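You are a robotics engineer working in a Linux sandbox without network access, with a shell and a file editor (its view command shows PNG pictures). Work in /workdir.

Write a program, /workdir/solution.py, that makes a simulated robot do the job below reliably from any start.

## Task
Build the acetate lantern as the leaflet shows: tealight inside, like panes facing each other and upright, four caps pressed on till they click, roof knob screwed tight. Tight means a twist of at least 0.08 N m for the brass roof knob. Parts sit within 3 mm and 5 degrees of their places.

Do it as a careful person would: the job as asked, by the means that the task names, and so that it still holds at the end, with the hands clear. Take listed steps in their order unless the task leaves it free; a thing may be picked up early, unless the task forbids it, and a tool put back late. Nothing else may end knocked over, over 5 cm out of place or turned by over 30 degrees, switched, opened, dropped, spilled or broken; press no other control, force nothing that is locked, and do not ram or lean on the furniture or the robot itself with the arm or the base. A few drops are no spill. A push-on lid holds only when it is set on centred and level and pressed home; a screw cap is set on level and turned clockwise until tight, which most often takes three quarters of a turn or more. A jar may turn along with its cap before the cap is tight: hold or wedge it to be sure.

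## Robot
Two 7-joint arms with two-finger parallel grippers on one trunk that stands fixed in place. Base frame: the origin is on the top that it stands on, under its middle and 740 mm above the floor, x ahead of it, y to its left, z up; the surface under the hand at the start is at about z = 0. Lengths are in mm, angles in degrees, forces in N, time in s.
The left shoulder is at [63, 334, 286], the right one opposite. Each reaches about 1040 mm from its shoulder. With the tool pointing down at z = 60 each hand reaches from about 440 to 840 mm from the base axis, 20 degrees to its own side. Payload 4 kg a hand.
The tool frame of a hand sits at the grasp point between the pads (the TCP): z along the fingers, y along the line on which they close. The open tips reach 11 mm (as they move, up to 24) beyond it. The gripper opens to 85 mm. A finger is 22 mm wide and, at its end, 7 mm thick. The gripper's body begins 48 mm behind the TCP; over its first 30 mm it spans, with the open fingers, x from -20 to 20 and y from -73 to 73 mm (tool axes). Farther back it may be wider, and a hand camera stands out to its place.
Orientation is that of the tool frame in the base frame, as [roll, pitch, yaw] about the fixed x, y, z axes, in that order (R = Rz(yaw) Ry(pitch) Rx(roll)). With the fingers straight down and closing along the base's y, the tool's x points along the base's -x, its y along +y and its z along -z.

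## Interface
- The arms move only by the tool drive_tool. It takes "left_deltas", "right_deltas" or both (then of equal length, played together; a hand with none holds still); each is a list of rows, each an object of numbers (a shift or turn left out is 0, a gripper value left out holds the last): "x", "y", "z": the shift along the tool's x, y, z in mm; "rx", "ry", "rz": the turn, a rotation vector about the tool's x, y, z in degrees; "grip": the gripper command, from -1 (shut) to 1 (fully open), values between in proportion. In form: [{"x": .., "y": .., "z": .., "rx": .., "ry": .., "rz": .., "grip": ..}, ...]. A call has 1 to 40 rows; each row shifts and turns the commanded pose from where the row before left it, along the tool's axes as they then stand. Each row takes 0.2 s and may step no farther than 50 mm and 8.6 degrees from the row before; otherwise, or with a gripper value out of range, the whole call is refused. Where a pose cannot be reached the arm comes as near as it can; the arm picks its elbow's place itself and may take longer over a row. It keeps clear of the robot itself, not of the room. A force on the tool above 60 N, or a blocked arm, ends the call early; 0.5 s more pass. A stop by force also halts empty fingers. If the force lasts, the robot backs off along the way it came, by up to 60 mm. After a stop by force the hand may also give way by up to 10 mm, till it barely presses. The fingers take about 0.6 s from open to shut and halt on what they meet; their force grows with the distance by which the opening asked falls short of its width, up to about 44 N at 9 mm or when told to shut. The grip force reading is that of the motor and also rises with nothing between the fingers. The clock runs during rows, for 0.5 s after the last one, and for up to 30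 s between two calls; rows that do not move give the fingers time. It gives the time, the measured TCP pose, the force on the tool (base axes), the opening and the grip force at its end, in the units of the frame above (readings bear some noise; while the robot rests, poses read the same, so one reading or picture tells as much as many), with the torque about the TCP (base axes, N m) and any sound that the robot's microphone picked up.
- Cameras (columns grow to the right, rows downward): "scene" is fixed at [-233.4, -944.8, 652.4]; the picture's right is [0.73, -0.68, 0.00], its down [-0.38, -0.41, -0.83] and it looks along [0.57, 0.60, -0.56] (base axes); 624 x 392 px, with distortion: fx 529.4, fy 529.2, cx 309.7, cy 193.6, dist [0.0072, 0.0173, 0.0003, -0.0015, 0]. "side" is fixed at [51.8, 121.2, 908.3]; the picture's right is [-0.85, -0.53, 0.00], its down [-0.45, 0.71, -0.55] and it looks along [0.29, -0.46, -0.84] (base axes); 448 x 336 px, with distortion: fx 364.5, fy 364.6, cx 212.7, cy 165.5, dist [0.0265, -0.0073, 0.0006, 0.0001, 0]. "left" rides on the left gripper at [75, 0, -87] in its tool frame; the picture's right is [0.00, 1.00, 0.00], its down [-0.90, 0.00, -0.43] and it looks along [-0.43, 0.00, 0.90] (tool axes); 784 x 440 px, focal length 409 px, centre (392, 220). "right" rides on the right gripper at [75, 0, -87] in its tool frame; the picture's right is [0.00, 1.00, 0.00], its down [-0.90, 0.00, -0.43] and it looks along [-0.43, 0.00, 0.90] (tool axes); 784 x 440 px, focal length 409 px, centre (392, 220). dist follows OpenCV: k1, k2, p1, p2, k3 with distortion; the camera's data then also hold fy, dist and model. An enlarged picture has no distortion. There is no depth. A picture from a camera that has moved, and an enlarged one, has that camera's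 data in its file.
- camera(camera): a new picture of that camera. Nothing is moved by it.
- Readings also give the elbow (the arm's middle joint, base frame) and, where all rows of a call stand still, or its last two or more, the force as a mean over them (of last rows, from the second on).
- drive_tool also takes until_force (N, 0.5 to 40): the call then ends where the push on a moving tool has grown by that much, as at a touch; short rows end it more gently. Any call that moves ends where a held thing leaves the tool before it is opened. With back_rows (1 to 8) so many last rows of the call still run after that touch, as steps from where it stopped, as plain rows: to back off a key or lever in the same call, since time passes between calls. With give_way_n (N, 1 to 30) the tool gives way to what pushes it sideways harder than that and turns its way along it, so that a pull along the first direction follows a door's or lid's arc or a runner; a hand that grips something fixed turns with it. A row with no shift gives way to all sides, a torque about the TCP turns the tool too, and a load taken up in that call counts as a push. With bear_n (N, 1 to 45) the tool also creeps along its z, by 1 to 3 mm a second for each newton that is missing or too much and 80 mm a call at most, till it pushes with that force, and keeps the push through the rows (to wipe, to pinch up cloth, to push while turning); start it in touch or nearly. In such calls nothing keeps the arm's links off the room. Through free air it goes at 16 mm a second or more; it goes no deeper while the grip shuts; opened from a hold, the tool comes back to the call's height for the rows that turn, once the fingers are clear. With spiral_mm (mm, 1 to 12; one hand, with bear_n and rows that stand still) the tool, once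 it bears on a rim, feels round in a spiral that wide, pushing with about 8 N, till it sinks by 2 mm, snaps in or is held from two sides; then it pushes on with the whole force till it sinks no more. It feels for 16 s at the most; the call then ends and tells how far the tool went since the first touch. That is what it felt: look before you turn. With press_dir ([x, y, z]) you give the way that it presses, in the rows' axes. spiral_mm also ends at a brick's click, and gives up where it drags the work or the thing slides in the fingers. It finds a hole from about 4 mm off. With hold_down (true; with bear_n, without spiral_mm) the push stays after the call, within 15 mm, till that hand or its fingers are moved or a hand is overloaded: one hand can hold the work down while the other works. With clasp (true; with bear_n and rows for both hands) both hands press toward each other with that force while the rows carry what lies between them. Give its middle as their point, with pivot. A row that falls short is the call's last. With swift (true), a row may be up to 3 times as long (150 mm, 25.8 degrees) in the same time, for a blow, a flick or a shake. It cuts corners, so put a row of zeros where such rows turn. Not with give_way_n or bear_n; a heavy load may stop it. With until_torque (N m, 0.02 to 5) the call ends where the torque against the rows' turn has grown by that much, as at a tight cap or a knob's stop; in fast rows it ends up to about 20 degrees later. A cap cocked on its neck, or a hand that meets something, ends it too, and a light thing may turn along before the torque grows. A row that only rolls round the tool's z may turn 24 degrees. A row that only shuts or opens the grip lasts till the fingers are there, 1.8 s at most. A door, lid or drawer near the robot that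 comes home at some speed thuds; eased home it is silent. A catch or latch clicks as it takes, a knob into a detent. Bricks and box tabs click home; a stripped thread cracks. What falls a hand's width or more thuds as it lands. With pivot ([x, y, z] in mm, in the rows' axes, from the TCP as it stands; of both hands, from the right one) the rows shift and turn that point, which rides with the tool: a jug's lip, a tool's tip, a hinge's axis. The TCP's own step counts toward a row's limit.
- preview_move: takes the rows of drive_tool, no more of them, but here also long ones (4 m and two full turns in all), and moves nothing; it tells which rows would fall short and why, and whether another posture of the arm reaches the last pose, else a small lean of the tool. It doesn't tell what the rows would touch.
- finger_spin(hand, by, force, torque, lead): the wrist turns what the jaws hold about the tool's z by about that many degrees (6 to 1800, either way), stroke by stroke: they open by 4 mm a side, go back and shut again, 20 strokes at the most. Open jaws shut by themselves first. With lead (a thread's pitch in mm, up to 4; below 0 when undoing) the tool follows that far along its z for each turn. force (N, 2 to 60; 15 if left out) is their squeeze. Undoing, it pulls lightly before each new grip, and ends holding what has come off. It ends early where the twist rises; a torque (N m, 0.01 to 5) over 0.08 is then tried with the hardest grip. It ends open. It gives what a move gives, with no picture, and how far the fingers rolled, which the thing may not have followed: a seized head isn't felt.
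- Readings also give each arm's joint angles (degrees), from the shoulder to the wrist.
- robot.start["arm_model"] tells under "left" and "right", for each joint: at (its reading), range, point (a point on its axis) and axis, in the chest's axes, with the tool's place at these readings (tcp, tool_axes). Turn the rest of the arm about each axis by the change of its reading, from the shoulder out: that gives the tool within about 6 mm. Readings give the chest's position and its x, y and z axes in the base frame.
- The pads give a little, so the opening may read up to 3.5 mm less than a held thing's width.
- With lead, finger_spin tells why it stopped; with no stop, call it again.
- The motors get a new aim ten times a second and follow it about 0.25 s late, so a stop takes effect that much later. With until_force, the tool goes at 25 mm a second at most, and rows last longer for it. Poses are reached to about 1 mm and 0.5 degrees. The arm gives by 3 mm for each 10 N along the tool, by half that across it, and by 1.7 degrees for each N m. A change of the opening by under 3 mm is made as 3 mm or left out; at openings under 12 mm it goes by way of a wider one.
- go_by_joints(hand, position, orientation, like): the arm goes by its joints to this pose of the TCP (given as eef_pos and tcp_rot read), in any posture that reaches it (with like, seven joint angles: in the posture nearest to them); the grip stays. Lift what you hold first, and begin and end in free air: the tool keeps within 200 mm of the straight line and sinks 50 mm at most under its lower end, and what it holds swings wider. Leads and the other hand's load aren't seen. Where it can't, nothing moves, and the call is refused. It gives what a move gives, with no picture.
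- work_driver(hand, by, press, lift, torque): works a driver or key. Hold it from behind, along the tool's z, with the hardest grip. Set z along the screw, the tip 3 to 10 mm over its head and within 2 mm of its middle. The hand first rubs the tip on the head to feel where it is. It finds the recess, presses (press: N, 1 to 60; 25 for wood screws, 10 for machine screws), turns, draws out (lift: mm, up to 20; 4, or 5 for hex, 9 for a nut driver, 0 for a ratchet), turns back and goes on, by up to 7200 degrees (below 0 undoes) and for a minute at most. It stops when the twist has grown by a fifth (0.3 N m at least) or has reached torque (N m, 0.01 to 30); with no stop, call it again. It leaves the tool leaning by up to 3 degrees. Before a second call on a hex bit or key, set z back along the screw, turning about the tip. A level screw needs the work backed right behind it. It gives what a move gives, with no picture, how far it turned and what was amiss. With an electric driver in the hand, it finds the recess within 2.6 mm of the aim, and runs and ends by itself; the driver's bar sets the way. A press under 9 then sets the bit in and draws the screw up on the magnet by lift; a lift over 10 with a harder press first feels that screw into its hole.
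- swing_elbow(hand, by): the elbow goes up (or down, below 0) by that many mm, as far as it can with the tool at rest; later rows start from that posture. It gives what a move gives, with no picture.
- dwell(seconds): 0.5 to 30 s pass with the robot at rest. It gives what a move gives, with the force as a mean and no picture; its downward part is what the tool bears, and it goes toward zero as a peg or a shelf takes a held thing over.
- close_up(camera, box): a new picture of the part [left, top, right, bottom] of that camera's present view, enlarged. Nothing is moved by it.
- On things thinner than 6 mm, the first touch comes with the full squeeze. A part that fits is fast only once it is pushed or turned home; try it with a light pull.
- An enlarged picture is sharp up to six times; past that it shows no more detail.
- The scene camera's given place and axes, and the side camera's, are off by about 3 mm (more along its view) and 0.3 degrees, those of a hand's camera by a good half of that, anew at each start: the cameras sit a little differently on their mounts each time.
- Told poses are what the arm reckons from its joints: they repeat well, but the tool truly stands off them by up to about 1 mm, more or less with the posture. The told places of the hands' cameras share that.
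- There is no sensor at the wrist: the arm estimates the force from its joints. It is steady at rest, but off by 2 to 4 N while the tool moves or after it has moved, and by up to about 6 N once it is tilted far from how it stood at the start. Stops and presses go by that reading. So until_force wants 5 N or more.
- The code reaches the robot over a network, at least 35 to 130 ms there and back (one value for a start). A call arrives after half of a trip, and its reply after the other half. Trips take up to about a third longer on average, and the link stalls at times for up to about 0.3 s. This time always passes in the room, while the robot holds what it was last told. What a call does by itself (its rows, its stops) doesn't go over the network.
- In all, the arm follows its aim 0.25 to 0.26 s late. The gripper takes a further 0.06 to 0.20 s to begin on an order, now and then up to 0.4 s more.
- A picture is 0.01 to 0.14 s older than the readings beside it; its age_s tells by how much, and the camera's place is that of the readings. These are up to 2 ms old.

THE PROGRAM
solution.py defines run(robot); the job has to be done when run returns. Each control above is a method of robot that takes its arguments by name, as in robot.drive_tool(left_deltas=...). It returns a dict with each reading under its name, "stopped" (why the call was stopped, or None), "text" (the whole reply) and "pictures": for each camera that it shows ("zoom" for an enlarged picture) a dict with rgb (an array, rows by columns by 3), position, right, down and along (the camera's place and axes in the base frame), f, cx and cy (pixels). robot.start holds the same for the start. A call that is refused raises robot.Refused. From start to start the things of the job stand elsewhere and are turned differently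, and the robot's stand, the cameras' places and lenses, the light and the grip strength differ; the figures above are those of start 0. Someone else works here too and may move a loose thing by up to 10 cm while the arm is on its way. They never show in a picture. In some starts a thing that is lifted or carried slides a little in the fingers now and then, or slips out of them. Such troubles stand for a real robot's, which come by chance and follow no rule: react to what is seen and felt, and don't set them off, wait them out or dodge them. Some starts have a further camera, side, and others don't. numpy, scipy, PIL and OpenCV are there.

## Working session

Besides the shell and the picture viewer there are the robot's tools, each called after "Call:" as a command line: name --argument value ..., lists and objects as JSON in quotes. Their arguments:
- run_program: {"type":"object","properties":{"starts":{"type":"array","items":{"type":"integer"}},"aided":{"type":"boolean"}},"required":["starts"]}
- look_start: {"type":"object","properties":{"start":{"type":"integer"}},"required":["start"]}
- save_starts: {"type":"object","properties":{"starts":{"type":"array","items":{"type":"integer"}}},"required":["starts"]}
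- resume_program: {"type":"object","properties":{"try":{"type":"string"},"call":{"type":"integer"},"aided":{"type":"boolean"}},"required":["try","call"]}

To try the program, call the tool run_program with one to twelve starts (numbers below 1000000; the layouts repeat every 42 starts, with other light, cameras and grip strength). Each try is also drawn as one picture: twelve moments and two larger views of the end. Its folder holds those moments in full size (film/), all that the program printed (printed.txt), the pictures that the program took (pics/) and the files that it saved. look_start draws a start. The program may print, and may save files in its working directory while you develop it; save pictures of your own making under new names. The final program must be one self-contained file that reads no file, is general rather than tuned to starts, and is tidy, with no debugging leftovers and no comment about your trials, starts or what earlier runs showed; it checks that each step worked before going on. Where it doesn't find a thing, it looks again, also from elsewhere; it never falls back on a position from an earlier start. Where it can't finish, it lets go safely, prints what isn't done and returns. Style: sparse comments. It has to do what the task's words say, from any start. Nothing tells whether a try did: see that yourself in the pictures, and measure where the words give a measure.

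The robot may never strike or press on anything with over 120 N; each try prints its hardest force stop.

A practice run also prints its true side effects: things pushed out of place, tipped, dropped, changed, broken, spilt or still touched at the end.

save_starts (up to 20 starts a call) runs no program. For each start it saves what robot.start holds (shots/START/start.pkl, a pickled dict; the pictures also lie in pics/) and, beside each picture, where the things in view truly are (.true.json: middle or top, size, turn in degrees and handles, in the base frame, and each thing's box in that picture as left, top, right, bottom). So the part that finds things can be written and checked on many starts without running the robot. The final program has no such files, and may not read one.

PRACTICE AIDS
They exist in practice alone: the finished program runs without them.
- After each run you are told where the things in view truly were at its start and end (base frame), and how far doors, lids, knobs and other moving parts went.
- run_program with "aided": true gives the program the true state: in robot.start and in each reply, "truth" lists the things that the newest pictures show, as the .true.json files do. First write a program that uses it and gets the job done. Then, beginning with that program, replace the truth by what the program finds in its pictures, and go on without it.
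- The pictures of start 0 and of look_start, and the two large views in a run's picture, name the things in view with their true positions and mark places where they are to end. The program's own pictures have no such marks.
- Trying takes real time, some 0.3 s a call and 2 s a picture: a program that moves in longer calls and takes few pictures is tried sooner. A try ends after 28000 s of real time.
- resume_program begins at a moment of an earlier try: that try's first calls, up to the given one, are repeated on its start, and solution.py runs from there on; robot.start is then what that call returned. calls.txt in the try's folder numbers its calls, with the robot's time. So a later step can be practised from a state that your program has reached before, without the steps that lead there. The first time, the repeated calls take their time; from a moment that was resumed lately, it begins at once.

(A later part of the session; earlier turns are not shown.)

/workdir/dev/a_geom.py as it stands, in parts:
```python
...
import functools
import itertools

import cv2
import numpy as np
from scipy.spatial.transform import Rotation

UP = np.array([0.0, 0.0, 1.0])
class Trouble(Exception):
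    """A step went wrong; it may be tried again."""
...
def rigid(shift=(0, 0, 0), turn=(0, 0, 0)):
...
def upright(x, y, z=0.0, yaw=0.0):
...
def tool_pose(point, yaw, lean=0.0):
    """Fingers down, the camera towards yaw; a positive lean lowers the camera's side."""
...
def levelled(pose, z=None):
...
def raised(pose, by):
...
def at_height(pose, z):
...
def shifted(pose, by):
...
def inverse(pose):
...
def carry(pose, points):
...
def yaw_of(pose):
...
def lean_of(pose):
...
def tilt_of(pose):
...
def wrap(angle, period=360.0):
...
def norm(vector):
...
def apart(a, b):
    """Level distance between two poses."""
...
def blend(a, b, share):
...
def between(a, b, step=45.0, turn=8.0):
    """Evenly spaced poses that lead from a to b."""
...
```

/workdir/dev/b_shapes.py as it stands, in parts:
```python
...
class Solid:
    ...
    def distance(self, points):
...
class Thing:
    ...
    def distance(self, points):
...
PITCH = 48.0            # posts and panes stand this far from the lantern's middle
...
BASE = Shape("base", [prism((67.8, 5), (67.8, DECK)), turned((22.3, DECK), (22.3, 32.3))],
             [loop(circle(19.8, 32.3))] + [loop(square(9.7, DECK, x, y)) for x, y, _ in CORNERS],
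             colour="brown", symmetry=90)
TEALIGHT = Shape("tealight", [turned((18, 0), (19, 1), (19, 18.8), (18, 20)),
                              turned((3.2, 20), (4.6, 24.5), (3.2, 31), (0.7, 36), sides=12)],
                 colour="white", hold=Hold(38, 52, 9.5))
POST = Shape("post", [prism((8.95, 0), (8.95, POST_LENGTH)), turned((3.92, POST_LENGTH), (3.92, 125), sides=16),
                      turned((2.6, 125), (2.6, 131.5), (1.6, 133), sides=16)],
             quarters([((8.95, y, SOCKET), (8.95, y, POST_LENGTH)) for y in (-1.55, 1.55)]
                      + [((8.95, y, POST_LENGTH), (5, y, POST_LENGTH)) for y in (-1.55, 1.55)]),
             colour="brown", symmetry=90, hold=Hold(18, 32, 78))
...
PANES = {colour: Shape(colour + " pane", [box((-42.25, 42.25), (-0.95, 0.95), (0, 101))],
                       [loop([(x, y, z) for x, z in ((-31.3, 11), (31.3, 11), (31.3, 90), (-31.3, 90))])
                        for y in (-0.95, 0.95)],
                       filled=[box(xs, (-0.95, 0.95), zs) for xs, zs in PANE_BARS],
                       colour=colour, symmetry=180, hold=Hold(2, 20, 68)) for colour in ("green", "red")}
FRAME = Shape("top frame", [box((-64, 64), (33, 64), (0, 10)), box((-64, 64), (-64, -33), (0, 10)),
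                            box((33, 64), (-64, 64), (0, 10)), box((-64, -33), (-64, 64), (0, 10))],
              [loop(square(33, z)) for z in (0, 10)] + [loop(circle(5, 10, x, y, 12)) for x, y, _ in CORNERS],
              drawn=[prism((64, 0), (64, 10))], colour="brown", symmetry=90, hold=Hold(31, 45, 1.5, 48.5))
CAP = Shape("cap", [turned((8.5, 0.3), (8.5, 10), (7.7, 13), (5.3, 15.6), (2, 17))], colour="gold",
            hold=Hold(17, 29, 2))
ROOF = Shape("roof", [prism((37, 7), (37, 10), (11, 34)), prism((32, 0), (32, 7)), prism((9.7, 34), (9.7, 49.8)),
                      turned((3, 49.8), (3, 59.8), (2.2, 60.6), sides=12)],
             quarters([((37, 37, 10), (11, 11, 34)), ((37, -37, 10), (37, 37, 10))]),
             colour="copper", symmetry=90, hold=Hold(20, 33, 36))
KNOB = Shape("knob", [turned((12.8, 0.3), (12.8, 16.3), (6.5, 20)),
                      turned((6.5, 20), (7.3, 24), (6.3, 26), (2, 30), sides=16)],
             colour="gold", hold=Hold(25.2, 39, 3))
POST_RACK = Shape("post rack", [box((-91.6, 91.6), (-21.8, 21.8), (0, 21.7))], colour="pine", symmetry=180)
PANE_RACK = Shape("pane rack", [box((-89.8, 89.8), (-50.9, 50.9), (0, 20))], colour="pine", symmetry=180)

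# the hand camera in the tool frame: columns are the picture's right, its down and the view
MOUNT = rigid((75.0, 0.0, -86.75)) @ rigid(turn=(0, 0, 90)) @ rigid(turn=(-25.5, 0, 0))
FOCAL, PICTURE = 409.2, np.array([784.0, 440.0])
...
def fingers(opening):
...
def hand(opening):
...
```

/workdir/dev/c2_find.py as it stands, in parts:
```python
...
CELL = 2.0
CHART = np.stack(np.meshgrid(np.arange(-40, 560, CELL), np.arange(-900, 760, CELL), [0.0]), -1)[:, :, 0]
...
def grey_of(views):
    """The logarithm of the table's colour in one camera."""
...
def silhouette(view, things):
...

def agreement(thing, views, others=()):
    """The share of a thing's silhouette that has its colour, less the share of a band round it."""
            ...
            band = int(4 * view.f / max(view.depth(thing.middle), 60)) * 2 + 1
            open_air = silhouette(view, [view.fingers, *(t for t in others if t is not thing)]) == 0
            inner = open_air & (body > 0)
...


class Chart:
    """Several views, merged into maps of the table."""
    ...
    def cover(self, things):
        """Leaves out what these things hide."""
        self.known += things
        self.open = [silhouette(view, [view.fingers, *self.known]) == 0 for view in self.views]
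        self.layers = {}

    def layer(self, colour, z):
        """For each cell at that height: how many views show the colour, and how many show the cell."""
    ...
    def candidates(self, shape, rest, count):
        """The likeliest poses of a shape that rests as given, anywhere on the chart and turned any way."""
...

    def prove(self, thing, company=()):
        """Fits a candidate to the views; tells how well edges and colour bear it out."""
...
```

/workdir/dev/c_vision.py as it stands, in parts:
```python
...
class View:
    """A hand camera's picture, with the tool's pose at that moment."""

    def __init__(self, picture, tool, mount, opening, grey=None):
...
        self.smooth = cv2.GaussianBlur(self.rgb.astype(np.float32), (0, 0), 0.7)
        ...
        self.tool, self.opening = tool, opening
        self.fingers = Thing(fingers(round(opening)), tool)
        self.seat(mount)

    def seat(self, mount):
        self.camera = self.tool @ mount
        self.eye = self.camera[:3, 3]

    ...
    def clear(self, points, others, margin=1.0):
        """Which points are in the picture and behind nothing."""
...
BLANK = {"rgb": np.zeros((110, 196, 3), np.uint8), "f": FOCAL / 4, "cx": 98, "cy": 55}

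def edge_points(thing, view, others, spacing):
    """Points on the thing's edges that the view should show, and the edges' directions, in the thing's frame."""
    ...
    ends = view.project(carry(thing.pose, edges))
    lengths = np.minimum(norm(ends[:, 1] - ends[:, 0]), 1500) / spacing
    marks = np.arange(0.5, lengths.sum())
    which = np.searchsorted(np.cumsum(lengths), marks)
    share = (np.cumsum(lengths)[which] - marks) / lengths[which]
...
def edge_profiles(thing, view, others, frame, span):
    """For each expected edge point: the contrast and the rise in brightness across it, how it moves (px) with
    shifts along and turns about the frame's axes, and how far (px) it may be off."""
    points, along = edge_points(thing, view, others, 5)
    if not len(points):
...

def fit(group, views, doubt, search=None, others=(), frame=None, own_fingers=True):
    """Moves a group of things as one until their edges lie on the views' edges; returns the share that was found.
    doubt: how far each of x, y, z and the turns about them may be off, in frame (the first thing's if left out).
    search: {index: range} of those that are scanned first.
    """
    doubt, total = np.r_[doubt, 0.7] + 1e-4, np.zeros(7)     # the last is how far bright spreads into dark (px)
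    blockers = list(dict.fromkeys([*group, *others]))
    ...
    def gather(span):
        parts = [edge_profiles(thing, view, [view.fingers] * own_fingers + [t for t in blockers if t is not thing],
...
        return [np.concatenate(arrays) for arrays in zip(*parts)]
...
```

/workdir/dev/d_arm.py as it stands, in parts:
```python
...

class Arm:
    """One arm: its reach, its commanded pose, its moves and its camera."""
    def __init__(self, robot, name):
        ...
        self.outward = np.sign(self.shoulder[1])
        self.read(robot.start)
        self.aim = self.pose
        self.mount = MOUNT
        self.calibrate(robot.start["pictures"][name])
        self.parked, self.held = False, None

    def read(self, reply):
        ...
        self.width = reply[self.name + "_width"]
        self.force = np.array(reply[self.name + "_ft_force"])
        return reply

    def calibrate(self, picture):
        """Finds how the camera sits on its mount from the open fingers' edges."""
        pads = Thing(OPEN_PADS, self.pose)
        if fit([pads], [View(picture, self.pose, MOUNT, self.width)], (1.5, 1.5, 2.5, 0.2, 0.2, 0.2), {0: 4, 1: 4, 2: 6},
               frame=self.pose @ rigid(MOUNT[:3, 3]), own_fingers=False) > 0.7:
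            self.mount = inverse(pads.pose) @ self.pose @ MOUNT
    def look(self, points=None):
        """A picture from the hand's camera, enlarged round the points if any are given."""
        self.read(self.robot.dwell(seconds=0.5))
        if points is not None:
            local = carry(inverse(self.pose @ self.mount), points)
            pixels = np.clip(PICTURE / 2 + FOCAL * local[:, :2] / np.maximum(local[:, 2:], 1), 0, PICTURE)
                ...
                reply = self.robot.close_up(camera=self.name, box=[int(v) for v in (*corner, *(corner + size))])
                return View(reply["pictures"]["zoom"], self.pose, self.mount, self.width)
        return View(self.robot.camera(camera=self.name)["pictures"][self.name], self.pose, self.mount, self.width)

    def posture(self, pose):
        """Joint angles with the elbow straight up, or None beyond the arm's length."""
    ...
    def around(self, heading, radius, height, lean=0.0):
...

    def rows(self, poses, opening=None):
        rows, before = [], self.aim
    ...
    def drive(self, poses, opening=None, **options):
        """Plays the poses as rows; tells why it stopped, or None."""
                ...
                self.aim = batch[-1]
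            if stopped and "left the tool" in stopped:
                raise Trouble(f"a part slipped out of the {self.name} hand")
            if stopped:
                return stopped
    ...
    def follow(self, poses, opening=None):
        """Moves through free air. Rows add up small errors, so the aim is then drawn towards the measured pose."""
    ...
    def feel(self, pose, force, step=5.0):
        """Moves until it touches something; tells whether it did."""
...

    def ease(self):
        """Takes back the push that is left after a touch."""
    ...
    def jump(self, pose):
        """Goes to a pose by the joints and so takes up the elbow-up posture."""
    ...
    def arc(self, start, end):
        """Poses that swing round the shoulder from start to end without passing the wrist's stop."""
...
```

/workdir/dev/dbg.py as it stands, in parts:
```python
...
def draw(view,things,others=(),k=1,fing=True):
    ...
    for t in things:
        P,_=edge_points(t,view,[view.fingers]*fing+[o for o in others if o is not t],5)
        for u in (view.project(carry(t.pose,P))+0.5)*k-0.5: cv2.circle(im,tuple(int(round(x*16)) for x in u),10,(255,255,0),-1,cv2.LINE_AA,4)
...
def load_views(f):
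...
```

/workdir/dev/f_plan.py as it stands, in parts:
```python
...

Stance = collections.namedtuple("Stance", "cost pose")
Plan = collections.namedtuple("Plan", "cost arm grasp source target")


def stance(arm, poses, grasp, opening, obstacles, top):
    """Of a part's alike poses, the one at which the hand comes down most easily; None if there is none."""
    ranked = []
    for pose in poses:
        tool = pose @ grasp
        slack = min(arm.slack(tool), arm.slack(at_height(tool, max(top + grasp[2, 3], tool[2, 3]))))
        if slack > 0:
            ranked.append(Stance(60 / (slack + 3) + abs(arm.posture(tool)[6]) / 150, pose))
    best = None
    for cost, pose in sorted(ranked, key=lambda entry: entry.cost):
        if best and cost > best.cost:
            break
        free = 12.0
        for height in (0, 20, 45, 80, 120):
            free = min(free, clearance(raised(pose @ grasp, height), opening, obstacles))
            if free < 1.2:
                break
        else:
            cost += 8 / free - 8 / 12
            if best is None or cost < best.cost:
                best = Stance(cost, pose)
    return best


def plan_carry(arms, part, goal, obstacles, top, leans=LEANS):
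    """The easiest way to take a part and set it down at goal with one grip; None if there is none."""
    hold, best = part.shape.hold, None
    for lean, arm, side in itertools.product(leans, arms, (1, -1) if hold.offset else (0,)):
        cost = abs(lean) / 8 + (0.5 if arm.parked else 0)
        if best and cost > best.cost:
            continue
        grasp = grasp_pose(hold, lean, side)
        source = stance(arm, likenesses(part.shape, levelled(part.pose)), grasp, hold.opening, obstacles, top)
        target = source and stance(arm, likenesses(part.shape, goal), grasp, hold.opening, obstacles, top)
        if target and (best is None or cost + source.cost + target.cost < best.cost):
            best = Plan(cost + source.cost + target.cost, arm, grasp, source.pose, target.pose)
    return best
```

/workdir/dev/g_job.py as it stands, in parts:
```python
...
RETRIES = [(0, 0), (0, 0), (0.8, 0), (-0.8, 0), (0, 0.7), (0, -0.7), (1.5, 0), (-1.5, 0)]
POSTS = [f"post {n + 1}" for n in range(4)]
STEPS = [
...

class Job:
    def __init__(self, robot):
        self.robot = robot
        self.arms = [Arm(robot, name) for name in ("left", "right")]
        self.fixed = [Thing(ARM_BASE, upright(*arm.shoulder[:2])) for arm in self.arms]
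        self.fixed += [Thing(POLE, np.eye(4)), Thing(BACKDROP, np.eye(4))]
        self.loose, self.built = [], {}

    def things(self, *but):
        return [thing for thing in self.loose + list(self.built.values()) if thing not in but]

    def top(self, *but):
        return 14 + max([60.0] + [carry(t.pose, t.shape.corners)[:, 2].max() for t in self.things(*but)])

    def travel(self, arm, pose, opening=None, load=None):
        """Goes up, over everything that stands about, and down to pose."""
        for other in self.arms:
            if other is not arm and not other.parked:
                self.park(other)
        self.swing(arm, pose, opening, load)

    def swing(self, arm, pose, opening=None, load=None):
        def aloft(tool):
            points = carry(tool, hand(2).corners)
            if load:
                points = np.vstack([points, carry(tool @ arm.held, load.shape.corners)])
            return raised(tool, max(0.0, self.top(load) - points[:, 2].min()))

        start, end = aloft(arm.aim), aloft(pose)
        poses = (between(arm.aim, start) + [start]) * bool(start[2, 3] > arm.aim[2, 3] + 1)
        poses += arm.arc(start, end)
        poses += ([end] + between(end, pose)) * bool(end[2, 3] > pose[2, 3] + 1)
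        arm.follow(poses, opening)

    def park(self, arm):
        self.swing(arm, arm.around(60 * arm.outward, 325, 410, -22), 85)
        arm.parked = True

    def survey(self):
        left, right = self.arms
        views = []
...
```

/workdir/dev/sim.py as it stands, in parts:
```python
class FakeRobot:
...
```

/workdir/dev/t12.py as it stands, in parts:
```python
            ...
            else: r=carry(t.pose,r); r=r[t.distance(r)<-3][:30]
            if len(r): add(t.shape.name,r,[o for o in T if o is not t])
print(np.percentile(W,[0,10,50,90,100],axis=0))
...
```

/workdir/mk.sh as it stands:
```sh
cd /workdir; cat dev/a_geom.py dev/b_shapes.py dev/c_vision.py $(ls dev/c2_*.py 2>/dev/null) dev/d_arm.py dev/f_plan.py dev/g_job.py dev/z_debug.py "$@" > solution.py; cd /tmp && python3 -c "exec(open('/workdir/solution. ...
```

```bash
cd /workdir && python3 - <<'E'
s=open('dev/c_vision.py').read()
s=s.replace('''    def __init__(self, picture, tool, mount, opening, grey=None):
        self.rgb, self.grey = picture["rgb"], grey''','''    def __init__(self, picture, tool, mount, opening, grey=None, load=None):
        self.rgb, self.grey = picture["rgb"], grey''')
s=s.replace('''        self.fingers = Thing(fingers(round(opening)), tool)
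        self.seat(mount)

    def seat(self, mount):
        self.camera = self.tool @ mount
''','''        self.fingers = Thing(fingers(round(opening)), tool)
        self.nearby = [self.fingers] + ([Thing(load.shape, load.pose)] if load else [])
        self.camera = self.tool @ mount
''')
s=s.replace('''def edge_points(thing, view, others, spacing):''','''def edge_points(thing, view, others):''')
s=s.replace('''    lengths = np.minimum(norm(ends[:, 1] - ends[:, 0]), 1500) / spacing
''','''    lengths = np.minimum(norm(ends[:, 1] - ends[:, 0]), 1500)
    lengths /= np.clip(lengths.sum() / 50, 2, 5)
''')
s=s.replace("edge_points(thing, view, others, 5)","edge_points(thing, view, others)")
s=s.replace("frame=None, own_fingers=True):","frame=None, nearby=None):")
s=s.replace('''        parts = [edge_profiles(thing, view, [view.fingers] * own_fingers + [t for t in blockers if t is not thing],
                               group[0].pose @ pivot, span) for view in views for thing in group]''','''        parts = [edge_profiles(thing, view, view.nearby[:nearby] + [t for t in blockers if t is not thing],
                               group[0].pose @ pivot, span) for view in views for thing in group]''')
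s=s.replace('''    search: {index: range} of those that are scanned first.
''','''    search: {index: range} of those that are scanned first.
    nearby: how many of the fingers and their load hide the group (both if left out).
''')
open('dev/c_vision.py','w').write(s)
s=open('dev/dbg.py').read()
s=s.replace("if o is not t],5)","if o is not t])")
open('dev/dbg.py','w').write(s)

s=open('dev/c2_find.py').read()
s=s.replace("[view.fingers, *(t for t in others if t is not thing)]","view.nearby[:nearby] + [t for t in others if t is not thing]")
s=s.replace("def agreement(thing, views, others=()):","def agreement(thing, views, others=(), nearby=None):")
s=s.replace("silhouette(view, [view.fingers, *self.known])","silhouette(view, view.nearby + self.known)")
s=s[:s.index("    def prove(self")]+'''    def prove(self, thing, reach=7, turn=6):
        """Fits a candidate to the views; tells how well edges and colour bear it out."""
        turn *= bool(thing.shape.symmetry or tilt_of(thing.pose) > 10)
        share = fit([thing], self.views, (reach, reach, 0, 0, 0, turn), {0: reach, 1: reach, 5: turn}, self.known,
                    frame=levelled(thing.pose))
        thing.proof = share, agreement(thing, self.views, self.known) #dbg
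        return min(share, agreement(thing, self.views, self.known) + 0.3)

    def pick(self, wanted, candidates, spurned=(), least=0.55):
        """Takes the best proven candidates that stand apart, as many of each shape as are still wanted."""
        def merit(thing):
            doubts = sum(other.shape is thing.shape and norm(other.middle - thing.middle) < 12 for other in spurned)
            return self.prove(thing) - 0.15 * doubts

        found = []
        for score, thing in sorted(((merit(thing), thing) for thing in candidates), key=lambda entry: -entry[0]):
            crowded = any(min(other.distance(thing.middle), thing.distance(other.middle)) < 3 for other in found)
            log("   cand", thing.shape.name, ps(thing.pose), np.array(thing.proof), score, crowded) #dbg
            if score > least and wanted[thing.shape] > 0 and not crowded:
                wanted[thing.shape] -= 1
                found.append(thing)
        self.cover(found)
        return found

    def search(self, wanted, shapes, spurned=(), rests=lambda shape: [np.eye(4)]):
        return self.pick(wanted, [thing for shape in shapes if wanted[shape] > 0 for rest in rests(shape)
                                  for thing in self.candidates(shape, rest, wanted[shape] + 4)], spurned)

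    def racked(self, wanted, rack, spurned):
        """The posts or panes that stand in a rack."""
        self.known.remove(rack)
        shapes, slots = RACKS[rack.shape]
        found = self.pick(wanted, [Thing(shape, rack.pose @ slot) for shape in shapes for slot in slots], spurned, 0.45)
        self.cover([rack])
        return found

    def bare(self):
        """The cells at which the table shows."""
        counts = self.layer("bare", 0)
        return counts[..., 0] > 0.4 * counts[..., 1] + 0.1
'''
open('dev/c2_find.py','w').write(s)

s=open('dev/b_shapes.py').read()
s=s.replace('''
# the hand camera in''','''RACKS = {POST_RACK: ([POST], [upright(x, 0, 6) for x in (-69, -23, 23, 69)]),
         PANE_RACK: (list(PANES.values()), [upright(x, 0, 5, 90) for x in (-72, -24, 24, 72)])}

# the hand camera in''')
open('dev/b_shapes.py','w').write(s)

s=open('dev/d_arm.py').read()
s=s.replace("own_fingers=False","nearby=0")
s=s.replace('''        self.read(robot.start)
        self.aim = self.pose
        self.mount = MOUNT
        self.calibrate(robot.start["pictures"][name])
        self.parked, self.held = False, None
''','''        self.load, self.held = None, None       # what the fingers hold, and its pose in the tool's frame
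        self.parked, self.clicked = False, False
        self.read(robot.start)
        self.aim, self.mount, self.grey = self.pose, MOUNT, None
        self.calibrate(robot.start["pictures"][name])
''')
s=s.replace('''        self.force = np.array(reply[self.name + "_ft_force"])
        return reply
''','''        self.force = np.array(reply[self.name + "_ft_force"])
        self.clicked |= bool(re.search("heard:.*(snap|click)", reply["text"]))
        for m in re.findall("heard:.*", reply["text"]): log("HEARD", m, "t", reply["t"]) #dbg
        if self.load:
            self.load.pose = self.pose @ self.held
        return reply
''')
s=s.replace('''        if points is not None:
            local''','''        picture = None
        if points is not None:
            local''')
s=s.replace('''                return View(reply["pictures"]["zoom"], self.pose, self.mount, self.width)
        return View(self.robot.camera(camera=self.name)["pictures"][self.name], self.pose, self.mount, self.width)
''','''                picture = reply["pictures"]["zoom"]
        picture = picture or self.robot.camera(camera=self.name)["pictures"][self.name]
        return View(picture, self.pose, self.mount, self.width, self.grey, self.load)
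''')
s=s.replace('''            if stopped and "left the tool" in stopped:
                raise Trouble(f"a part slipped out of the {self.name} hand")
''','''            if self.load and ("left the tool" in (stopped or "") or self.width < least_width(self.load.shape)):
                log("SLIP", self.load.shape.name, self.load.place, "t", reply["t"], "width", self.width) #dbg
                name, self.load = self.load.shape.name, None
                raise Trouble(f"the {name} slipped out of the {self.name} hand")
''')
s=s.replace('''class Arm:''','''def least_width(shape):
    """The fingers read less than this only when they do not hold the part."""
    return max(shape.hold.width - 4.5, 0.7)


class Arm:''')
open('dev/d_arm.py','w').write(s)
s=open('dev/a_geom.py').read()
s=s.replace("import itertools\n","import itertools\nimport re\n").replace("from scipy.spatial","from scipy.optimize import linear_sum_assignment\nfrom scipy.spatial")
open('dev/a_geom.py','w').write(s)

s=open('dev/f_plan.py').read()
s=s[:s.index('Stance = collections')]+'''Stance = collections.namedtuple("Stance", "cost pose")
Plan = collections.namedtuple("Plan", "cost arm grasp part source goal")


class Planner:
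    """Weighs the ways to take parts and set them down among the things as they now stand."""

    def __init__(self, arms, obstacles, top, bare):
        self.arms, self.obstacles, self.top = arms, obstacles, top
        self.clutter = ~bare
        for thing in obstacles:
            self.clutter &= norm((CHART - thing.place)[..., :2]) > (thing.shape.radius + 8) * (thing.shape.colour is not None)

    def crowding(self, tool, opening):
        """The share of the hand's lowest points that are over something other than the table or a known thing."""
        points = carry(tool, hand(opening).skin)
        cells = np.round((points[points[:, 2] < 35] - CHART[0, 0])[:, 1::-1] / CELL).astype(int)
        return self.clutter[tuple(np.clip(cells, 0, np.array(self.clutter.shape) - 1).T)].sum() / (len(cells) + 1)

    def stance(self, arm, part, poses, grasp):
        """Of a part's poses, the one at which the hand comes down most easily; None if there is none."""
        opening, obstacles = part.shape.hold.opening, [thing for thing in self.obstacles if thing is not part]
        ranked = []
        for pose in poses:
            tool = pose @ grasp
            slack = min(arm.slack(tool), arm.slack(at_height(tool, max(self.top + grasp[2, 3], tool[2, 3]))))
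            if slack > 0:
                cost = 60 / (slack + 3) + abs(arm.posture(tool)[6]) / 150 + 25 * self.crowding(tool, opening)
                ranked.append(Stance(cost, pose))
        best = None
        for cost, pose in sorted(ranked, key=lambda entry: entry.cost):
            if best and cost > best.cost:
                break
            free = 12.0
            for height in (0, 20, 45, 80, 120):
                free = min(free, clearance(raised(pose @ grasp, height), opening, obstacles))
                if free < 1.2:
                    break
            else:
                cost += 8 / free - 8 / 12
                if best is None or cost < best.cost:
                    best = Stance(cost, pose)
        return best

    def carries(self, parts, goals, leans=LEANS):
        """For each part and each goal, the easiest way to bring it there with one grip: {(i, j): Plan}."""
        shape, plans = parts[0].shape, {}
        for lean, arm, side in itertools.product(leans, self.arms, (1, -1) if shape.hold.offset else (0,)):
            effort = abs(lean) / 8 + (0.5 if arm.parked else 0)
            pairs = [(i, j) for i in range(len(parts)) for j in range(len(goals))
                     if (i, j) not in plans or plans[i, j].cost > effort + 3]
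            grasp = grasp_pose(shape.hold, lean, side)
            sources = {i: self.stance(arm, parts[i], likenesses(shape, levelled(parts[i].pose)), grasp)
                       for i in {i for i, _ in pairs}}
            targets = {j: self.stance(arm, parts[0], likenesses(shape, goals[j]), grasp)
                       for j in {j for i, j in pairs if sources[i]}}
            for i, j in pairs:
                if sources[i] and targets[j]:
                    cost = effort + sources[i].cost + targets[j].cost
                    if (i, j) not in plans or cost < plans[i, j].cost:
                        plans[i, j] = Plan(cost, arm, grasp, parts[i], sources[i].pose, j)
        return plans

    def pairing(self, parts, goals, leans):
        """The carry to begin with when every part is to reach a goal of its own; None if none is possible."""
        plans = self.carries(parts, goals, leans)
        costs = [[plans[i, j].cost if (i, j) in plans else 200 for j in range(len(goals))] for i in range(len(parts))]
        chosen = [plans[pair] for pair in zip(*linear_sum_assignment(costs)) if pair in plans]
        return max(chosen, key=lambda plan: plan.cost if plan.cost < 12 else -plan.cost, default=None)

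    def spots(self, shape, count=14):
        """Poses on the bare table with room for a part and the fingers, spread over where the arms work well."""
        free = (~self.clutter).astype(np.uint8)
        for thing in self.obstacles:
            free[thing.distance(CHART + UP * 8) < 0] = 0
        room = cv2.distanceTransform(np.pad(free, 1), cv2.DIST_L2, 3)[1:-1, 1:-1] * CELL
        places = CHART[::10, ::10][room[::10, ::10] > shape.radius + 32]

        def ease(place):
            return max(arm.slack(tool_pose(place + UP * z, np.degrees(np.arctan2(*(place - arm.shoulder)[1::-1]))))
                       for arm in self.arms for z in [20])

        spots = []
        for place in sorted(places, key=lambda place: -min(ease(place), 25) + abs(place[1]) / 60):
            if len(spots) < count and all(norm(place - other[:3, 3]) > 70 for other in spots):
                spots.append(upright(*place))
        return spots
'''
open('dev/f_plan.py','w').write(s)

s=open('dev/g_job.py').read()
s=s[:s.index('class Job:')]+'''class Job:
    def __init__(self, robot):
        self.robot = robot
        self.arms = [Arm(robot, name) for name in ("left", "right")]
        self.fixed = [Thing(ARM_BASE, upright(*arm.shoulder[:2])) for arm in self.arms]
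        self.fixed += [Thing(POLE, np.eye(4)), Thing(BACKDROP, np.eye(4))]
        self.loose, self.built, self.spurned = [], {}, []
        self.bare, self.tight = None, False

    def things(self, *but):
        return [thing for thing in self.loose + list(self.built.values()) if thing not in but]

    def top(self):
        """A height at which a load passes over everything, even if it has slid in the fingers."""
        return 25 + max([60.0] + [carry(t.pose, t.shape.corners)[:, 2].max() for t in self.things()])

    def planner(self):
        return Planner(self.arms, self.fixed + self.things(), self.top(), self.bare)

    def open_seats(self):
        return [seats for step in STEPS if (seats := [seat for seat in step if seat.name not in self.built])]

    # ------------------------------------------------------------ moving about

    def travel(self, arm, pose, opening=None):
        for other in self.arms:
            if other is not arm and not other.parked:
                self.park(other)
        self.swing(arm, pose, opening)

    def swing(self, arm, pose, opening=None):
        """Goes up, over everything that stands about, and down to pose."""
        def aloft(tool):
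            points = carry(tool, hand(2).corners)
            if arm.load:
                points = np.vstack([points, carry(tool @ arm.held, arm.load.shape.corners)])
            return raised(tool, max(0.0, self.top() - points[:, 2].min()))

        start, end = aloft(arm.aim), aloft(pose)
        poses = (between(arm.aim, start) + [start]) * bool(start[2, 3] > arm.aim[2, 3] + 1)
        poses += arm.arc(start, end)
        poses += ([end] + between(end, pose)) * bool(end[2, 3] > pose[2, 3] + 1)
        arm.follow(poses, None if arm.load else opening)

    def park(self, arm):
        self.swing(arm, arm.lookout(60 * arm.outward), 85)
        arm.parked = True

    def unfold(self):
        for arm in self.arms:
            arm.move(at_height(arm.aim, 380))
        for arm in self.arms[::-1]:
            arm.jump(arm.lookout(-60))
        self.arms[1].parked = True

    # ------------------------------------------------------------ looking

    def survey(self):
        """Looks over the table until the lantern and all parts that it still lacks are found."""
        views = []
        for headings in ((-60, 0, 60), (30, -30, -85)):
            for arm in self.arms:
                fresh = []
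                for heading in headings:
                    self.travel(arm, arm.lookout(heading), 85)
                    arm.parked = heading == 60 * arm.outward
                    fresh.append(arm.look())
                if arm.grey is None:
                    arm.grey = grey_of(fresh)
                for view in fresh:
                    view.grey = arm.grey
                views += fresh
            dump_survey(views, self) #dbg
            if not self.take_stock(Chart(views)):
                break
        if "base" not in self.built:
            raise Trouble("the lantern's base is not to be seen")

    def take_stock(self, chart):
        """Finds the lantern and the loose parts; returns the shapes that are missing."""
        wanted = collections.Counter(seat.shape for seats in self.open_seats() for seat in seats)
        wanted.subtract(arm.load.shape for arm in self.arms if arm.load)
        chart.cover(self.fixed[:-1])
        self.find_base(chart)
        racks = chart.search(collections.Counter([PANE_RACK]), [PANE_RACK])
        racks += chart.search(collections.Counter([POST_RACK]), [POST_RACK])
        self.loose = racks + [part for rack in racks for part in chart.racked(wanted, rack, self.spurned)]
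        self.loose += chart.search(wanted, [FRAME, ROOF, POST], self.spurned)
        self.loose += chart.search(wanted, [TEALIGHT, CAP, KNOB], self.spurned)
        self.bare = chart.bare()
        log("STOCK missing", [(s.name, n) for s, n in wanted.items() if n > 0]) #dbg
        return list(+wanted) + [BASE] * ("base" not in self.built)

    def find_base(self, chart):
        if not self.built:
            for base in chart.search(collections.Counter([BASE]), [BASE]):
                self.built["base"] = base
            return
        lantern = list(self.built.values())
        known = [thing.pose for thing in lantern]
        best = None
        for move in [np.eye(4)] + self.base_moves(chart):
            for thing, pose in zip(lantern, known):
                thing.pose = move @ pose
            share = fit(lantern, chart.views, (6, 6, 0, 0, 0, 4), {0: 8, 1: 8, 5: 5}, chart.known)
            log("   lantern", ps(lantern[0].pose), share) #dbg
            if best is None or share > best[0] + 0.03:
                best = share, [thing.pose for thing in lantern]
        for thing, pose in zip(lantern, best[1]):
            thing.pose = pose
        chart.cover(lantern)

    def base_moves(self, chart):
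        """Moves that would bring the lantern to where its base or top frame shows."""
        part = self.built.get("top frame", self.built["base"])
        was = levelled(part.pose)
        return [pose @ inverse(was) for thing in chart.candidates(part.shape, upright(0, 0, was[2, 3]), 3)
                for pose in likenesses(part.shape, thing.pose)
                if apart(pose, was) < 160 and abs(wrap(yaw_of(pose) - yaw_of(was))) < 70]

    def find_lantern(self, view, others=()):
        group = list(self.built.values())
        before = group[0].pose.copy() #dbg
        share = fit(group, [view], (4, 4, 0.3, 0, 0, 2), {0: 5, 1: 5}, [*self.things(), *others])
        debug("lantern", view, group, [*self.things(), *others], share, ps(inverse(before) @ group[0].pose)) #dbg
        if share < 0.5:
            raise Trouble("the lantern is not where it was")

    def find_load(self, arm, view, doubt_z):
        """Measures how the load sits in the fingers; it may have slid down."""
        load, trials = arm.load, []
        grip = rigid((0, load.shape.hold.offset, load.shape.hold.tips + 10))
        for drop in np.arange(0, min(25, load.shape.height - load.shape.hold.tips), 3.0):
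            load.pose = raised(view.tool @ arm.held, -drop)
            share = fit([load], [view], (1, 0.3, 1.5 if drop else doubt_z, 0.1, 0.3, 0.2 * bool(load.shape.symmetry)),
                        {0: 2, 1: 1, 2: 2 * bool(drop)}, self.things(), load.pose @ grip, nearby=1)
            trials.append((share - 0.06 * bool(drop), load.pose))
            if trials[0][0] > 0.87:
                break
        share, load.pose = max(trials, key=lambda trial: trial[0])
        debug("load", view, [load], self.things(), share, ps(inverse(view.tool @ arm.held) @ load.pose), np.array([t[0] for t in trials]), "t", arm.reply["t"]) #dbg
        arm.held = inverse(view.tool) @ load.pose
        view.nearby[1].pose = load.pose

    def vantage(self, arm, hover, guides):
        """A pose near hover from which the camera sees the guides past the fingers and their load."""
        sights = [crown(guide) for guide in guides]
        best = None
        for ahead, aside, up in itertools.product((0, 35, 70), (0, 40, -40, 85, -85, 130, -130), (0, 45)):
            tool = shifted(hover, carry(upright(0, 0, 0, yaw_of(hover)), (ahead, aside, up)))
            if arm.slack(tool) < 0 or clearance(tool, round(arm.width), self.fixed) < 5:
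                continue
            view = View(BLANK, tool, arm.mount, arm.width, load=Thing(arm.load.shape, tool @ arm.held))
            seen = [min(0.75, view.clear(points, view.nearby, 3).mean()) for points in sights]
            merit = min(seen) + np.mean(seen) - norm(np.array([ahead, aside, up])) / 250
            if best is None or merit > best[0]:
                best = merit, tool
        return best[1] if best else hover

    def goal(self, seat):
        """Where a part is to end, going by the parts that guide it."""
        nominal = levelled(self.built["base"].pose) @ seat.pose
        if seat.guides == ["base"]:
            return nominal
        places = np.array([carry(self.built[name].pose, (0, 0, self.built[name].shape.height - 15))
                           for name in seat.guides])
        if len(places) == 1:
            yaw = wrap(yaw_of(self.built[seat.guides[0]].pose) - yaw_of(nominal), 90)
        else:
            spokes = carry(inverse(nominal), places) - carry(inverse(nominal), places.mean(0))
            yaw = np.mean(wrap(np.degrees(np.arctan2(spokes[:, 1], spokes[:, 0])), 45))
        return upright(*places.mean(0)[:2], nominal[2, 3], yaw_of(nominal) + yaw)

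    # ------------------------------------------------------------ handling parts

    def take(self, plan):
        arm, part, hold = plan.arm, plan.part, plan.part.shape.hold
        part.pose = plan.source
        tool = part.pose @ plan.grasp
        self.travel(arm, at_height(tool, max(self.top() + 20, tool[2, 3] + 60)), hold.opening)
        view = arm.look(around(carry(part.pose, part.shape.corners), 14))
        tilt = 3 * (part.shape in PANES.values())
        turn = 3 * bool(part.shape.symmetry)
        before = part.pose.copy() #dbg
        share = fit([part], [view], (4, 4, 0.5, tilt, 0, turn), {0: 7, 1: 7, 3: tilt}, self.things(), raised(part.pose, 7))
        colour = agreement(part, [view], self.things())
        debug("take", view, [part], self.things(), share, colour, ps(inverse(before) @ part.pose)) #dbg
        if share < 0.7 or colour < 0.2:
            self.spurned.append(Thing(part.shape, plan.source))
            raise Trouble(f"the {part.shape.name} is not where it was")
        stand = upright(*carry(part.pose, (0, 0, 7))[:2], plan.source[2, 3], yaw_of(part.pose))
        tool = stand @ plan.grasp
        arm.move(at_height(tool, arm.aim[2, 3]))
        poised = raised(tool, part.shape.height - hold.tips + 12)
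        blocked = arm.feel(poised, 9)
        if not blocked:
            arm.correct(poised)
        if blocked or arm.feel(tool, 9):
            raise Trouble(f"the fingers met something on their way down to the {part.shape.name}")
        arm.held = inverse(arm.pose) @ stand
        arm.held[1, 3] = plan.grasp[1, 3]
        width = arm.grip(0)
        log("grip", width, "err", ps(inverse(tool) @ arm.pose), arm.force, "t", arm.reply["t"]) #dbg
        if not least_width(part.shape) < width < hold.width + 2:
            raise Trouble(f"the fingers missed the {part.shape.name}")
        self.loose.remove(part)
        arm.load = part
        arm.move(raised(arm.aim, 22), step=8)

    def let_go(self, arm):
        part, arm.load = arm.load, None
        arm.grip(part.shape.hold.opening)
        arm.move(raised(arm.aim, max(70, self.top() + 20 - arm.aim[2, 3])))
        return part

    def set_down(self, arm, pose):
        """Stands the load on the table."""
        self.travel(arm, at_height(pose, self.top()) @ inverse(arm.held))
        self.find_load(arm, arm.look(around(carry(arm.load.pose, arm.load.shape.corners), 25)), 0.7)
        if not arm.feel(raised(pose, 10) @ inverse(arm.held), 6):
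            arm.feel(raised(pose, -5) @ inverse(arm.held), 6, 1.3)
        arm.ease()
        arm.load.pose = levelled(arm.load.pose, 0)
        self.loose.append(self.let_go(arm))

    def put(self, arm, seat, target):
        part, guides = arm.load, [self.built[name] for name in seat.guides]
        likeness = inverse(self.goal(seat)) @ target

        def tool(height, aside=(0, 0)):
            return self.goal(seat) @ likeness @ upright(*aside, height) @ inverse(arm.held)

        def height():
            return part.place[2] - self.goal(seat)[2, 3]

        def off(): return ps(inverse(self.goal(seat) @ likeness) @ arm.pose @ arm.held) #dbg

        self.travel(arm, self.vantage(arm, at_height(target, self.top()) @ inverse(arm.held), guides))
        view = arm.look(around(np.vstack([crown(guide) for guide in guides]), 25))
        self.find_lantern(view)
        for guide in guides:
            if guide.shape is not BASE:
                before = guide.pose.copy() #dbg
                share = fit([guide], [view], (0.6, 0.6, 0, 0.2, 0.2, 1), None, self.things(), raised(guide.pose, guide.shape.height - 15))
                debug("guide", view, [guide], self.things(), share, ps(inverse(before) @ guide.pose)) #dbg
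        above = at_height(tool(0), arm.aim[2, 3])
        arm.follow(between(arm.aim, above) + between(above, tool(min(height(), seat.depth + 25))))
        if arm.feel(tool(seat.depth + 8), 6, 3):
            arm.move(raised(arm.aim, 6))

        outward = carry(inverse(self.goal(seat) @ likeness), self.built["base"].place)[:2] * -POST_SPREAD / PITCH
        doubt_z, arm.clicked = 0.7, False
        for aside in RETRIES:
            rim = carry(self.goal(seat), (0, 0, seat.depth))[None]
            view = arm.look(np.vstack([around(carry(part.pose, part.shape.corners), 4), around(rim, 32)]))
            self.find_load(arm, view, doubt_z)
            before = guides[0].pose.copy() #dbg
            share = fit(guides, [view], (0.8, 0.8, 0, 0, 0, 0.1), None, self.things())
            debug("near", view, guides, self.things(), share, ps(inverse(before) @ guides[0].pose)) #dbg
            log("sight", off()) #dbg
            if height() > seat.depth - 2.5:
                arm.move(tool(seat.depth + 3, aside), step=3)
                log("poise", off(), arm.force) #dbg
            touched = height() > seat.depth - 4 and arm.feel(tool(seat.depth - 5, aside), 6, 1.3)
            log("enter", touched, off(), arm.force) #dbg
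            touched = touched or (height() > 9 and arm.feel(tool(4), 9))
            touched = touched or arm.feel(tool(-5, outward * (part.shape is POST)), 6, 1.3)
            log("seat", touched, off(), arm.force) #dbg
            if height() < (seat.depth - 3 if seat.depth < 10 else 4) or (part.shape is KNOB and height() < seat.depth + 2):
                break
            if abs(height() - seat.depth) < 4:
                arm.held, doubt_z = arm.held @ upright(0, 0, seat.depth - height()), 0.1
            arm.move(raised(arm.aim, 6))
        else:
            raise Trouble(f"the {part.shape.name} does not go in")
        if part.shape is KNOB:
            self.screw(arm, self.goal(seat) @ likeness)
        elif part.shape is CAP:
            for force in (26, 34, 40):
                if not arm.clicked:
                    arm.feel(raised(arm.aim, -22), force, 2)
                    log("press", force, arm.clicked, off(), arm.force) #dbg
                    arm.ease()
        arm.ease()
        self.let_go(arm)

        view = arm.look(around(np.vstack([carry(part.pose, part.shape.corners), *map(crown, guides)]), 8))
        self.find_lantern(view, [part])
        part.pose = self.goal(seat) @ likeness
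        share = fit([part], [view], (1.5, 1.5, 0.1, 0.05, 0.05, 2 * bool(part.shape.symmetry)), {0: 2, 1: 2}, self.things())
        debug("check", view, [part], self.things(), share, agreement(part, [view], self.things()), ps(inverse(self.goal(seat) @ likeness) @ part.pose)) #dbg
        if share < 0.6:
            raise Trouble(f"the {part.shape.name} did not stay in its place")
        self.built[seat.name] = part

    def screw(self, arm, goal):
        log("knob on", ps(inverse(goal) @ arm.pose @ arm.held), arm.force) #dbg
        for _ in range(2):
            arm.read(self.robot.finger_spin(hand=arm.name, by=1800, force=20, torque=0.15, lead=1.5))
            arm.aim = arm.pose
            log("spin", ps(inverse(goal) @ arm.pose @ arm.held), arm.reply["stopped"], arm.reply["text"].split("chest axes")[-1][50:].replace("\\n", "|"), arm.reply["text"][:300].replace("\\n", "|")) #dbg

    # ------------------------------------------------------------ the whole job

    def advance(self, seats):
        """Brings one part to one of the seats, or to a spot from which it can get there."""
        shape, goals = seats[0].shape, [self.goal(seat) for seat in seats]
        leans = (0,) if shape is KNOB else LEANS
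        arm = next((arm for arm in self.arms if arm.load), None)
        planner = self.planner()
        if arm is None:
            parts = [thing for thing in self.loose if thing.shape is shape]
            if not parts:
                raise Trouble(f"no {shape.name} is to be seen")
            plan = planner.pairing(parts, goals, leans)
            if plan:
                seats, goals = [seats[plan.goal]], [goals[plan.goal]]
            else:
                plan = min(planner.carries(parts, planner.stages(shape, goals, leans)).values(), default=None,
                           key=lambda plan: plan.cost)
            if plan is None:
                raise Trouble(f"the {shape.name} is out of reach")
            log("==", [s.name for s in seats], plan.arm.name, round(lean_of(plan.grasp)), round(plan.cost, 1), "t", plan.arm.reply["t"]) #dbg
            self.take(plan)
            arm = plan.arm
        grasp = inverse(arm.held)
        if abs(lean_of(grasp)) < max(leans) + 5:
            for seat, goal in zip(seats, goals):
                if target := planner.stance(arm, arm.load, likenesses(shape, goal), grasp):
                    return self.put(arm, seat, target.pose)
        for spot in planner.stages(shape, goals, leans):
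            if target := planner.stance(arm, arm.load, likenesses(shape, spot), grasp):
                log("stage", target.pose[:3, 3]) #dbg
                return self.set_down(arm, target.pose)
        raise Trouble(f"there is no place for the {shape.name}")

    def withdraw(self):
        """Takes the hands up from wherever they were stopped."""
        for arm in self.arms:
            arm.read(self.robot.dwell(seconds=0.5))
            arm.aim = arm.pose
            if not arm.parked:
                if not arm.load:
                    arm.grip(min(85, arm.width + 8))
                arm.drive(between(arm.aim, raised(arm.aim, max(20, self.top() + 40 - arm.aim[2, 3])), 15))

    def build(self):
        self.unfold()
        for attempt in range(PATIENCE):
            try:
                if attempt:
                    self.withdraw()
                self.survey()
                while self.open_seats():
                    self.advance(self.open_seats()[0])
                break
            except (Trouble, self.robot.Refused) as trouble:
                log("TROUBLE", trouble) #dbg
                print(f"Trying again: {trouble}.")
                if "to be seen" in str(trouble): break #dbg
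        for arm in self.arms:
            self.park(arm)


def run(robot):
    Job(robot).build()
'''
s=s.replace("POSTS = [","PATIENCE = 6\nPOSTS = [")
open('dev/g_job.py','w').write(s)

s=open('dev/f_plan.py').read()
s+='''
    def stages(self, shape, goals, leans):
        """Spots from which a part can be brought to one of the goals, the best first."""
        if shape in PANES.values():
            return []
        stand_ins = [Thing(shape, spot) for spot in self.spots(shape)]
        plans = sorted(self.carries(stand_ins, goals, leans).values(), key=lambda plan: plan.cost) if stand_ins else []
        return [thing.pose for thing in dict.fromkeys(plan.part for plan in plans)][:6]
'''
open('dev/f_plan.py','w').write(s)
s=open('dev/d_arm.py').read()
s=s.replace('''    def rows(self''','''    def lookout(self, heading):
        """A pose from which the camera looks straight down on the table."""
        return self.around(heading, 325, 410, -22)

    def rows(self''')
s=s.replace('''    def ease(self):''','''    def correct(self, pose):
        """Takes out what the arm stands off a pose."""
        self.aim = blend(self.aim, self.pose, 0.8)
        self.move(pose)

    def ease(self):''')
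open('dev/d_arm.py','w').write(s)
s=open('dev/z_debug.py').read()
s+='''_s=[0] #dbg
def dump_survey(views,job): #dbg
    _s[0]+=1 #dbg
    pickle.dump(dict(views=[(cv2.imencode('.png',v.rgb)[1],v.f,v.centre+.5,v.tool,inverse(v.tool)@v.camera,v.opening,v.grey,[(t.shape.name,t.pose) for t in v.nearby[1:]]) for v in views],built={k:(t.shape.name,t.pose) for k,t in job.built.items()},loads=[a.load.shape.name for a in job.arms if a.load]),open('s%02d.pkl'%_s[0],'wb')) #dbg
'''
open('dev/z_debug.py','w').write(s)
E
cat > dev/t14.py <<'E'
# offline stock-taking on saved surveys
for f in 'a_geom b_shapes c_vision c2_find d_arm f_plan g_job dbg sim'.split(): exec(open(f'/workdir/dev/{f}.py').read())
sys.path.append("."); import truth_tab, time
VERB='-v' in sys.argv
def log(*a):
    if VERB or a[0].startswith('STOCK'): print(*[round(x,2) if isinstance(x,float) else x for x in a])
for run in [a for a in sys.argv[1:] if a!='-v']:
    n=int(run.split('start')[1])
    V=[v for t,v in load_views(f'runs/{run}/survey.pkl')]
    for idx in((0,4,5),(1,2,3)):
        g=grey_of([V[i] for i in idx])
        for i in idx: V[i].grey=g
    T=from_truth(truth_tab.things(n%42))
    job=Job(FakeRobot(n)); t0=time.time(); job.take_stock(Chart(V)); print(run,'time %.1f'%(time.time()-t0))
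    for t in job.things():
        c=[o for o in T if o.shape is t.shape]
        print(' ',t.shape.name,np.array(t.proof),'%.1f'%min([apart(o.pose,t.pose) for o in c]) if c else t.place,end=';')
    print()
E
sh mk.sh && python3 dev/t14.py 021_start1 021_start15 021_start16 013_start9
```

```text
STOCK missing [('green pane', 1), ('red pane', 1)]
021_start1 time 14.8
  pane rack [0.92 0.74] 1.7;  post rack [0.9  0.65] 0.3;  red pane [0.88 0.49] 1.5;  green pane [0.86 0.42] 1.3;  post [0.89 0.58] 0.7;  post [0.86 0.66] 0.8;  post [0.92 0.55] 0.7;  post [0.88 0.55] 0.5;  top frame [1.   0.89] 0.7;  roof [0.97 0.84] 0.6;  cap [0.97 0.64] 0.3;  cap [1.   0.63] 0.4;  cap [1.   0.62] 0.1;  cap [1.   0.57] 0.5;  tealight [0.8  0.64] 0.6;  knob [0.68 0.56] [412.66 543.81  -0.  ];  base [0.99 0.83] 0.3;
STOCK missing [('green pane', 1)]
021_start15 time 14.6
  pane rack [0.95 0.75] 2.8;  post rack [0.88 0.66] 1.3;  red pane [0.63 0.4 ] 1.1;  red pane [0.68 0.26] 1.5;  green pane [0.74 0.17] 0.6;  post [0.89 0.58] 1.0;  post [0.84 0.57] 1.3;  post [0.8  0.57] 1.5;  post [0.78 0.5 ] 1.5;  top frame [0.99 0.89] 1.1;  roof [0.85 0.79] 0.7;  knob [0.88 0.67] [366.04 190.41  -0.  ];  cap [0.96 0.57] 1.1;  cap [0.93 0.56] 1.3;  cap [0.93 0.54] 0.6;  cap [0.92 0.54] 0.6;  tealight [0.81 0.77] 0.9;  base [0.98 0.84] 0.9;
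STOCK missing [('green pane', 1), ('red pane', 1)]
021_start16 time 15.1
  pane rack [0.94 0.75] 1.5;  post rack [0.89 0.7 ] 0.4;  red pane [0.7  0.36] 2.0;  green pane [0.78 0.24] 1.7;  post [0.86 0.6 ] 0.5;  post [0.88 0.55] 0.8;  post [0.88 0.55] 0.3;  post [0.84 0.55] 1.0;  roof [0.96 0.83] 0.4;  top frame [0.93 0.89] 0.2;  cap [0.91 0.6 ] 0.5;  cap [1.   0.57] 1.3;  cap [0.98 0.56] 0.9;  cap [0.86 0.59] 0.3;  tealight [0.8  0.78] 0.4;  knob [0.74 0.65] [360.78 335.64  -0.  ];  base [0.97 0.82] 0.7;
STOCK missing [('green pane', 1)]
013_start9 time 14.9
  pane rack [0.95 0.71] 1.8;  post rack [0.93 0.69] 1.0;  red pane [0.81 0.43] 2.3;  green pane [0.84 0.37] 1.3;  red pane [0.88 0.22] 1.9;  post [0.92 0.61] 0.9;  post [0.91 0.6 ] 0.9;  post [0.89 0.63] 1.1;  post [0.87 0.56] 0.8;  top frame [0.99 0.91] 0.8;  roof [0.93 0.88] 1.1;  cap [1.   0.66] 0.5;  cap [0.97 0.65] 1.0;  cap [0.98 0.64] 1.0;  knob [0.92 0.8 ] [492.35 134.22  -0.  ];  tealight [0.92 0.79] 0.5;  cap [1.  0.6] 0.4;  base [0.99 0.84] 0.6;
```

```bash
cd /workdir && python3 dev/t14.py -v 021_start1 2>&1 | grep -E "pane|knob" | cut -c1-150 | head -30
```

```text
   cand pane rack [ 332.06 -223.2    -0.     -0.      0.     22.54] [0.92 0.74] 0.92 False
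   cand pane rack [ 262.11 -252.21   -0.     -0.      0.     22.47] [0.45 0.3 ] 0.45 True
   cand pane rack [243.63 159.82  -0.     0.    -0.    35.79] [0.34 0.29] 0.34 False
   cand pane rack [ 398.9  -198.95   -0.      0.      0.    161.06] [0.28 0.28] 0.28 True
   cand pane rack [ 374.98 -534.65   -0.      0.     -0.    172.69] [0.17 0.22] 0.17 False
   cand red pane [ 307.76 -233.92    5.     -0.      0.    112.56] [0.88 0.49] 0.79 False
   cand green pane [ 262.71 -251.93    5.     -0.      0.    111.96] [0.86 0.42] 0.72 False
   cand red pane [ 398.27 -197.62    5.     -0.      0.    112.34] [0.83 0.13] 0.43 False
   cand green pane [ 307.76 -233.92    5.     -0.      0.    112.56] [0.88 0.  ] 0.3 True
   cand green pane [ 398.27 -197.62    5.     -0.      0.    112.34] [0.83 0.  ] 0.3 False
   cand red pane [ 262.71 -251.93    5.     -0.      0.    111.96] [0.86 0.  ] 0.3 True
   cand red pane [ 354.3  -213.31    5.     -0.      0.    113.53] [0.96 0.  ] 0.3 False
   cand green pane [ 354.3  -213.31    5.     -0.      0.    113.53] [ 0.96 -0.05] 0.25 False
   cand knob [412.66 543.81  -0.     0.     0.    -0.  ] [0.68 0.56] 0.68 False
   cand knob [413.23 601.98  -0.     0.     0.     0.  ] [0.62 0.52] 0.62 False
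   cand knob [ 288.22 -101.01   -0.      0.      0.     -0.  ] [0.58 0.29] 0.58 True
   cand knob [ 502.13 -197.27   -0.      0.      0.     -0.  ] [0.57 0.27] 0.57 True
   cand knob [346.7  257.05   0.    -0.     0.    -0.  ] [0.7  0.25] 0.55 False
STOCK missing [('green pane', 1), ('red pane', 1)]
  pane rack [0.92 0.74] 1.7;  post rack [0.9  0.65] 0.3;  red pane [0.88 0.49] 1.5;  green pane [0.86 0.42] 1.3;  post [0.89 0.58] 0.7;  post [0.86 0.
```

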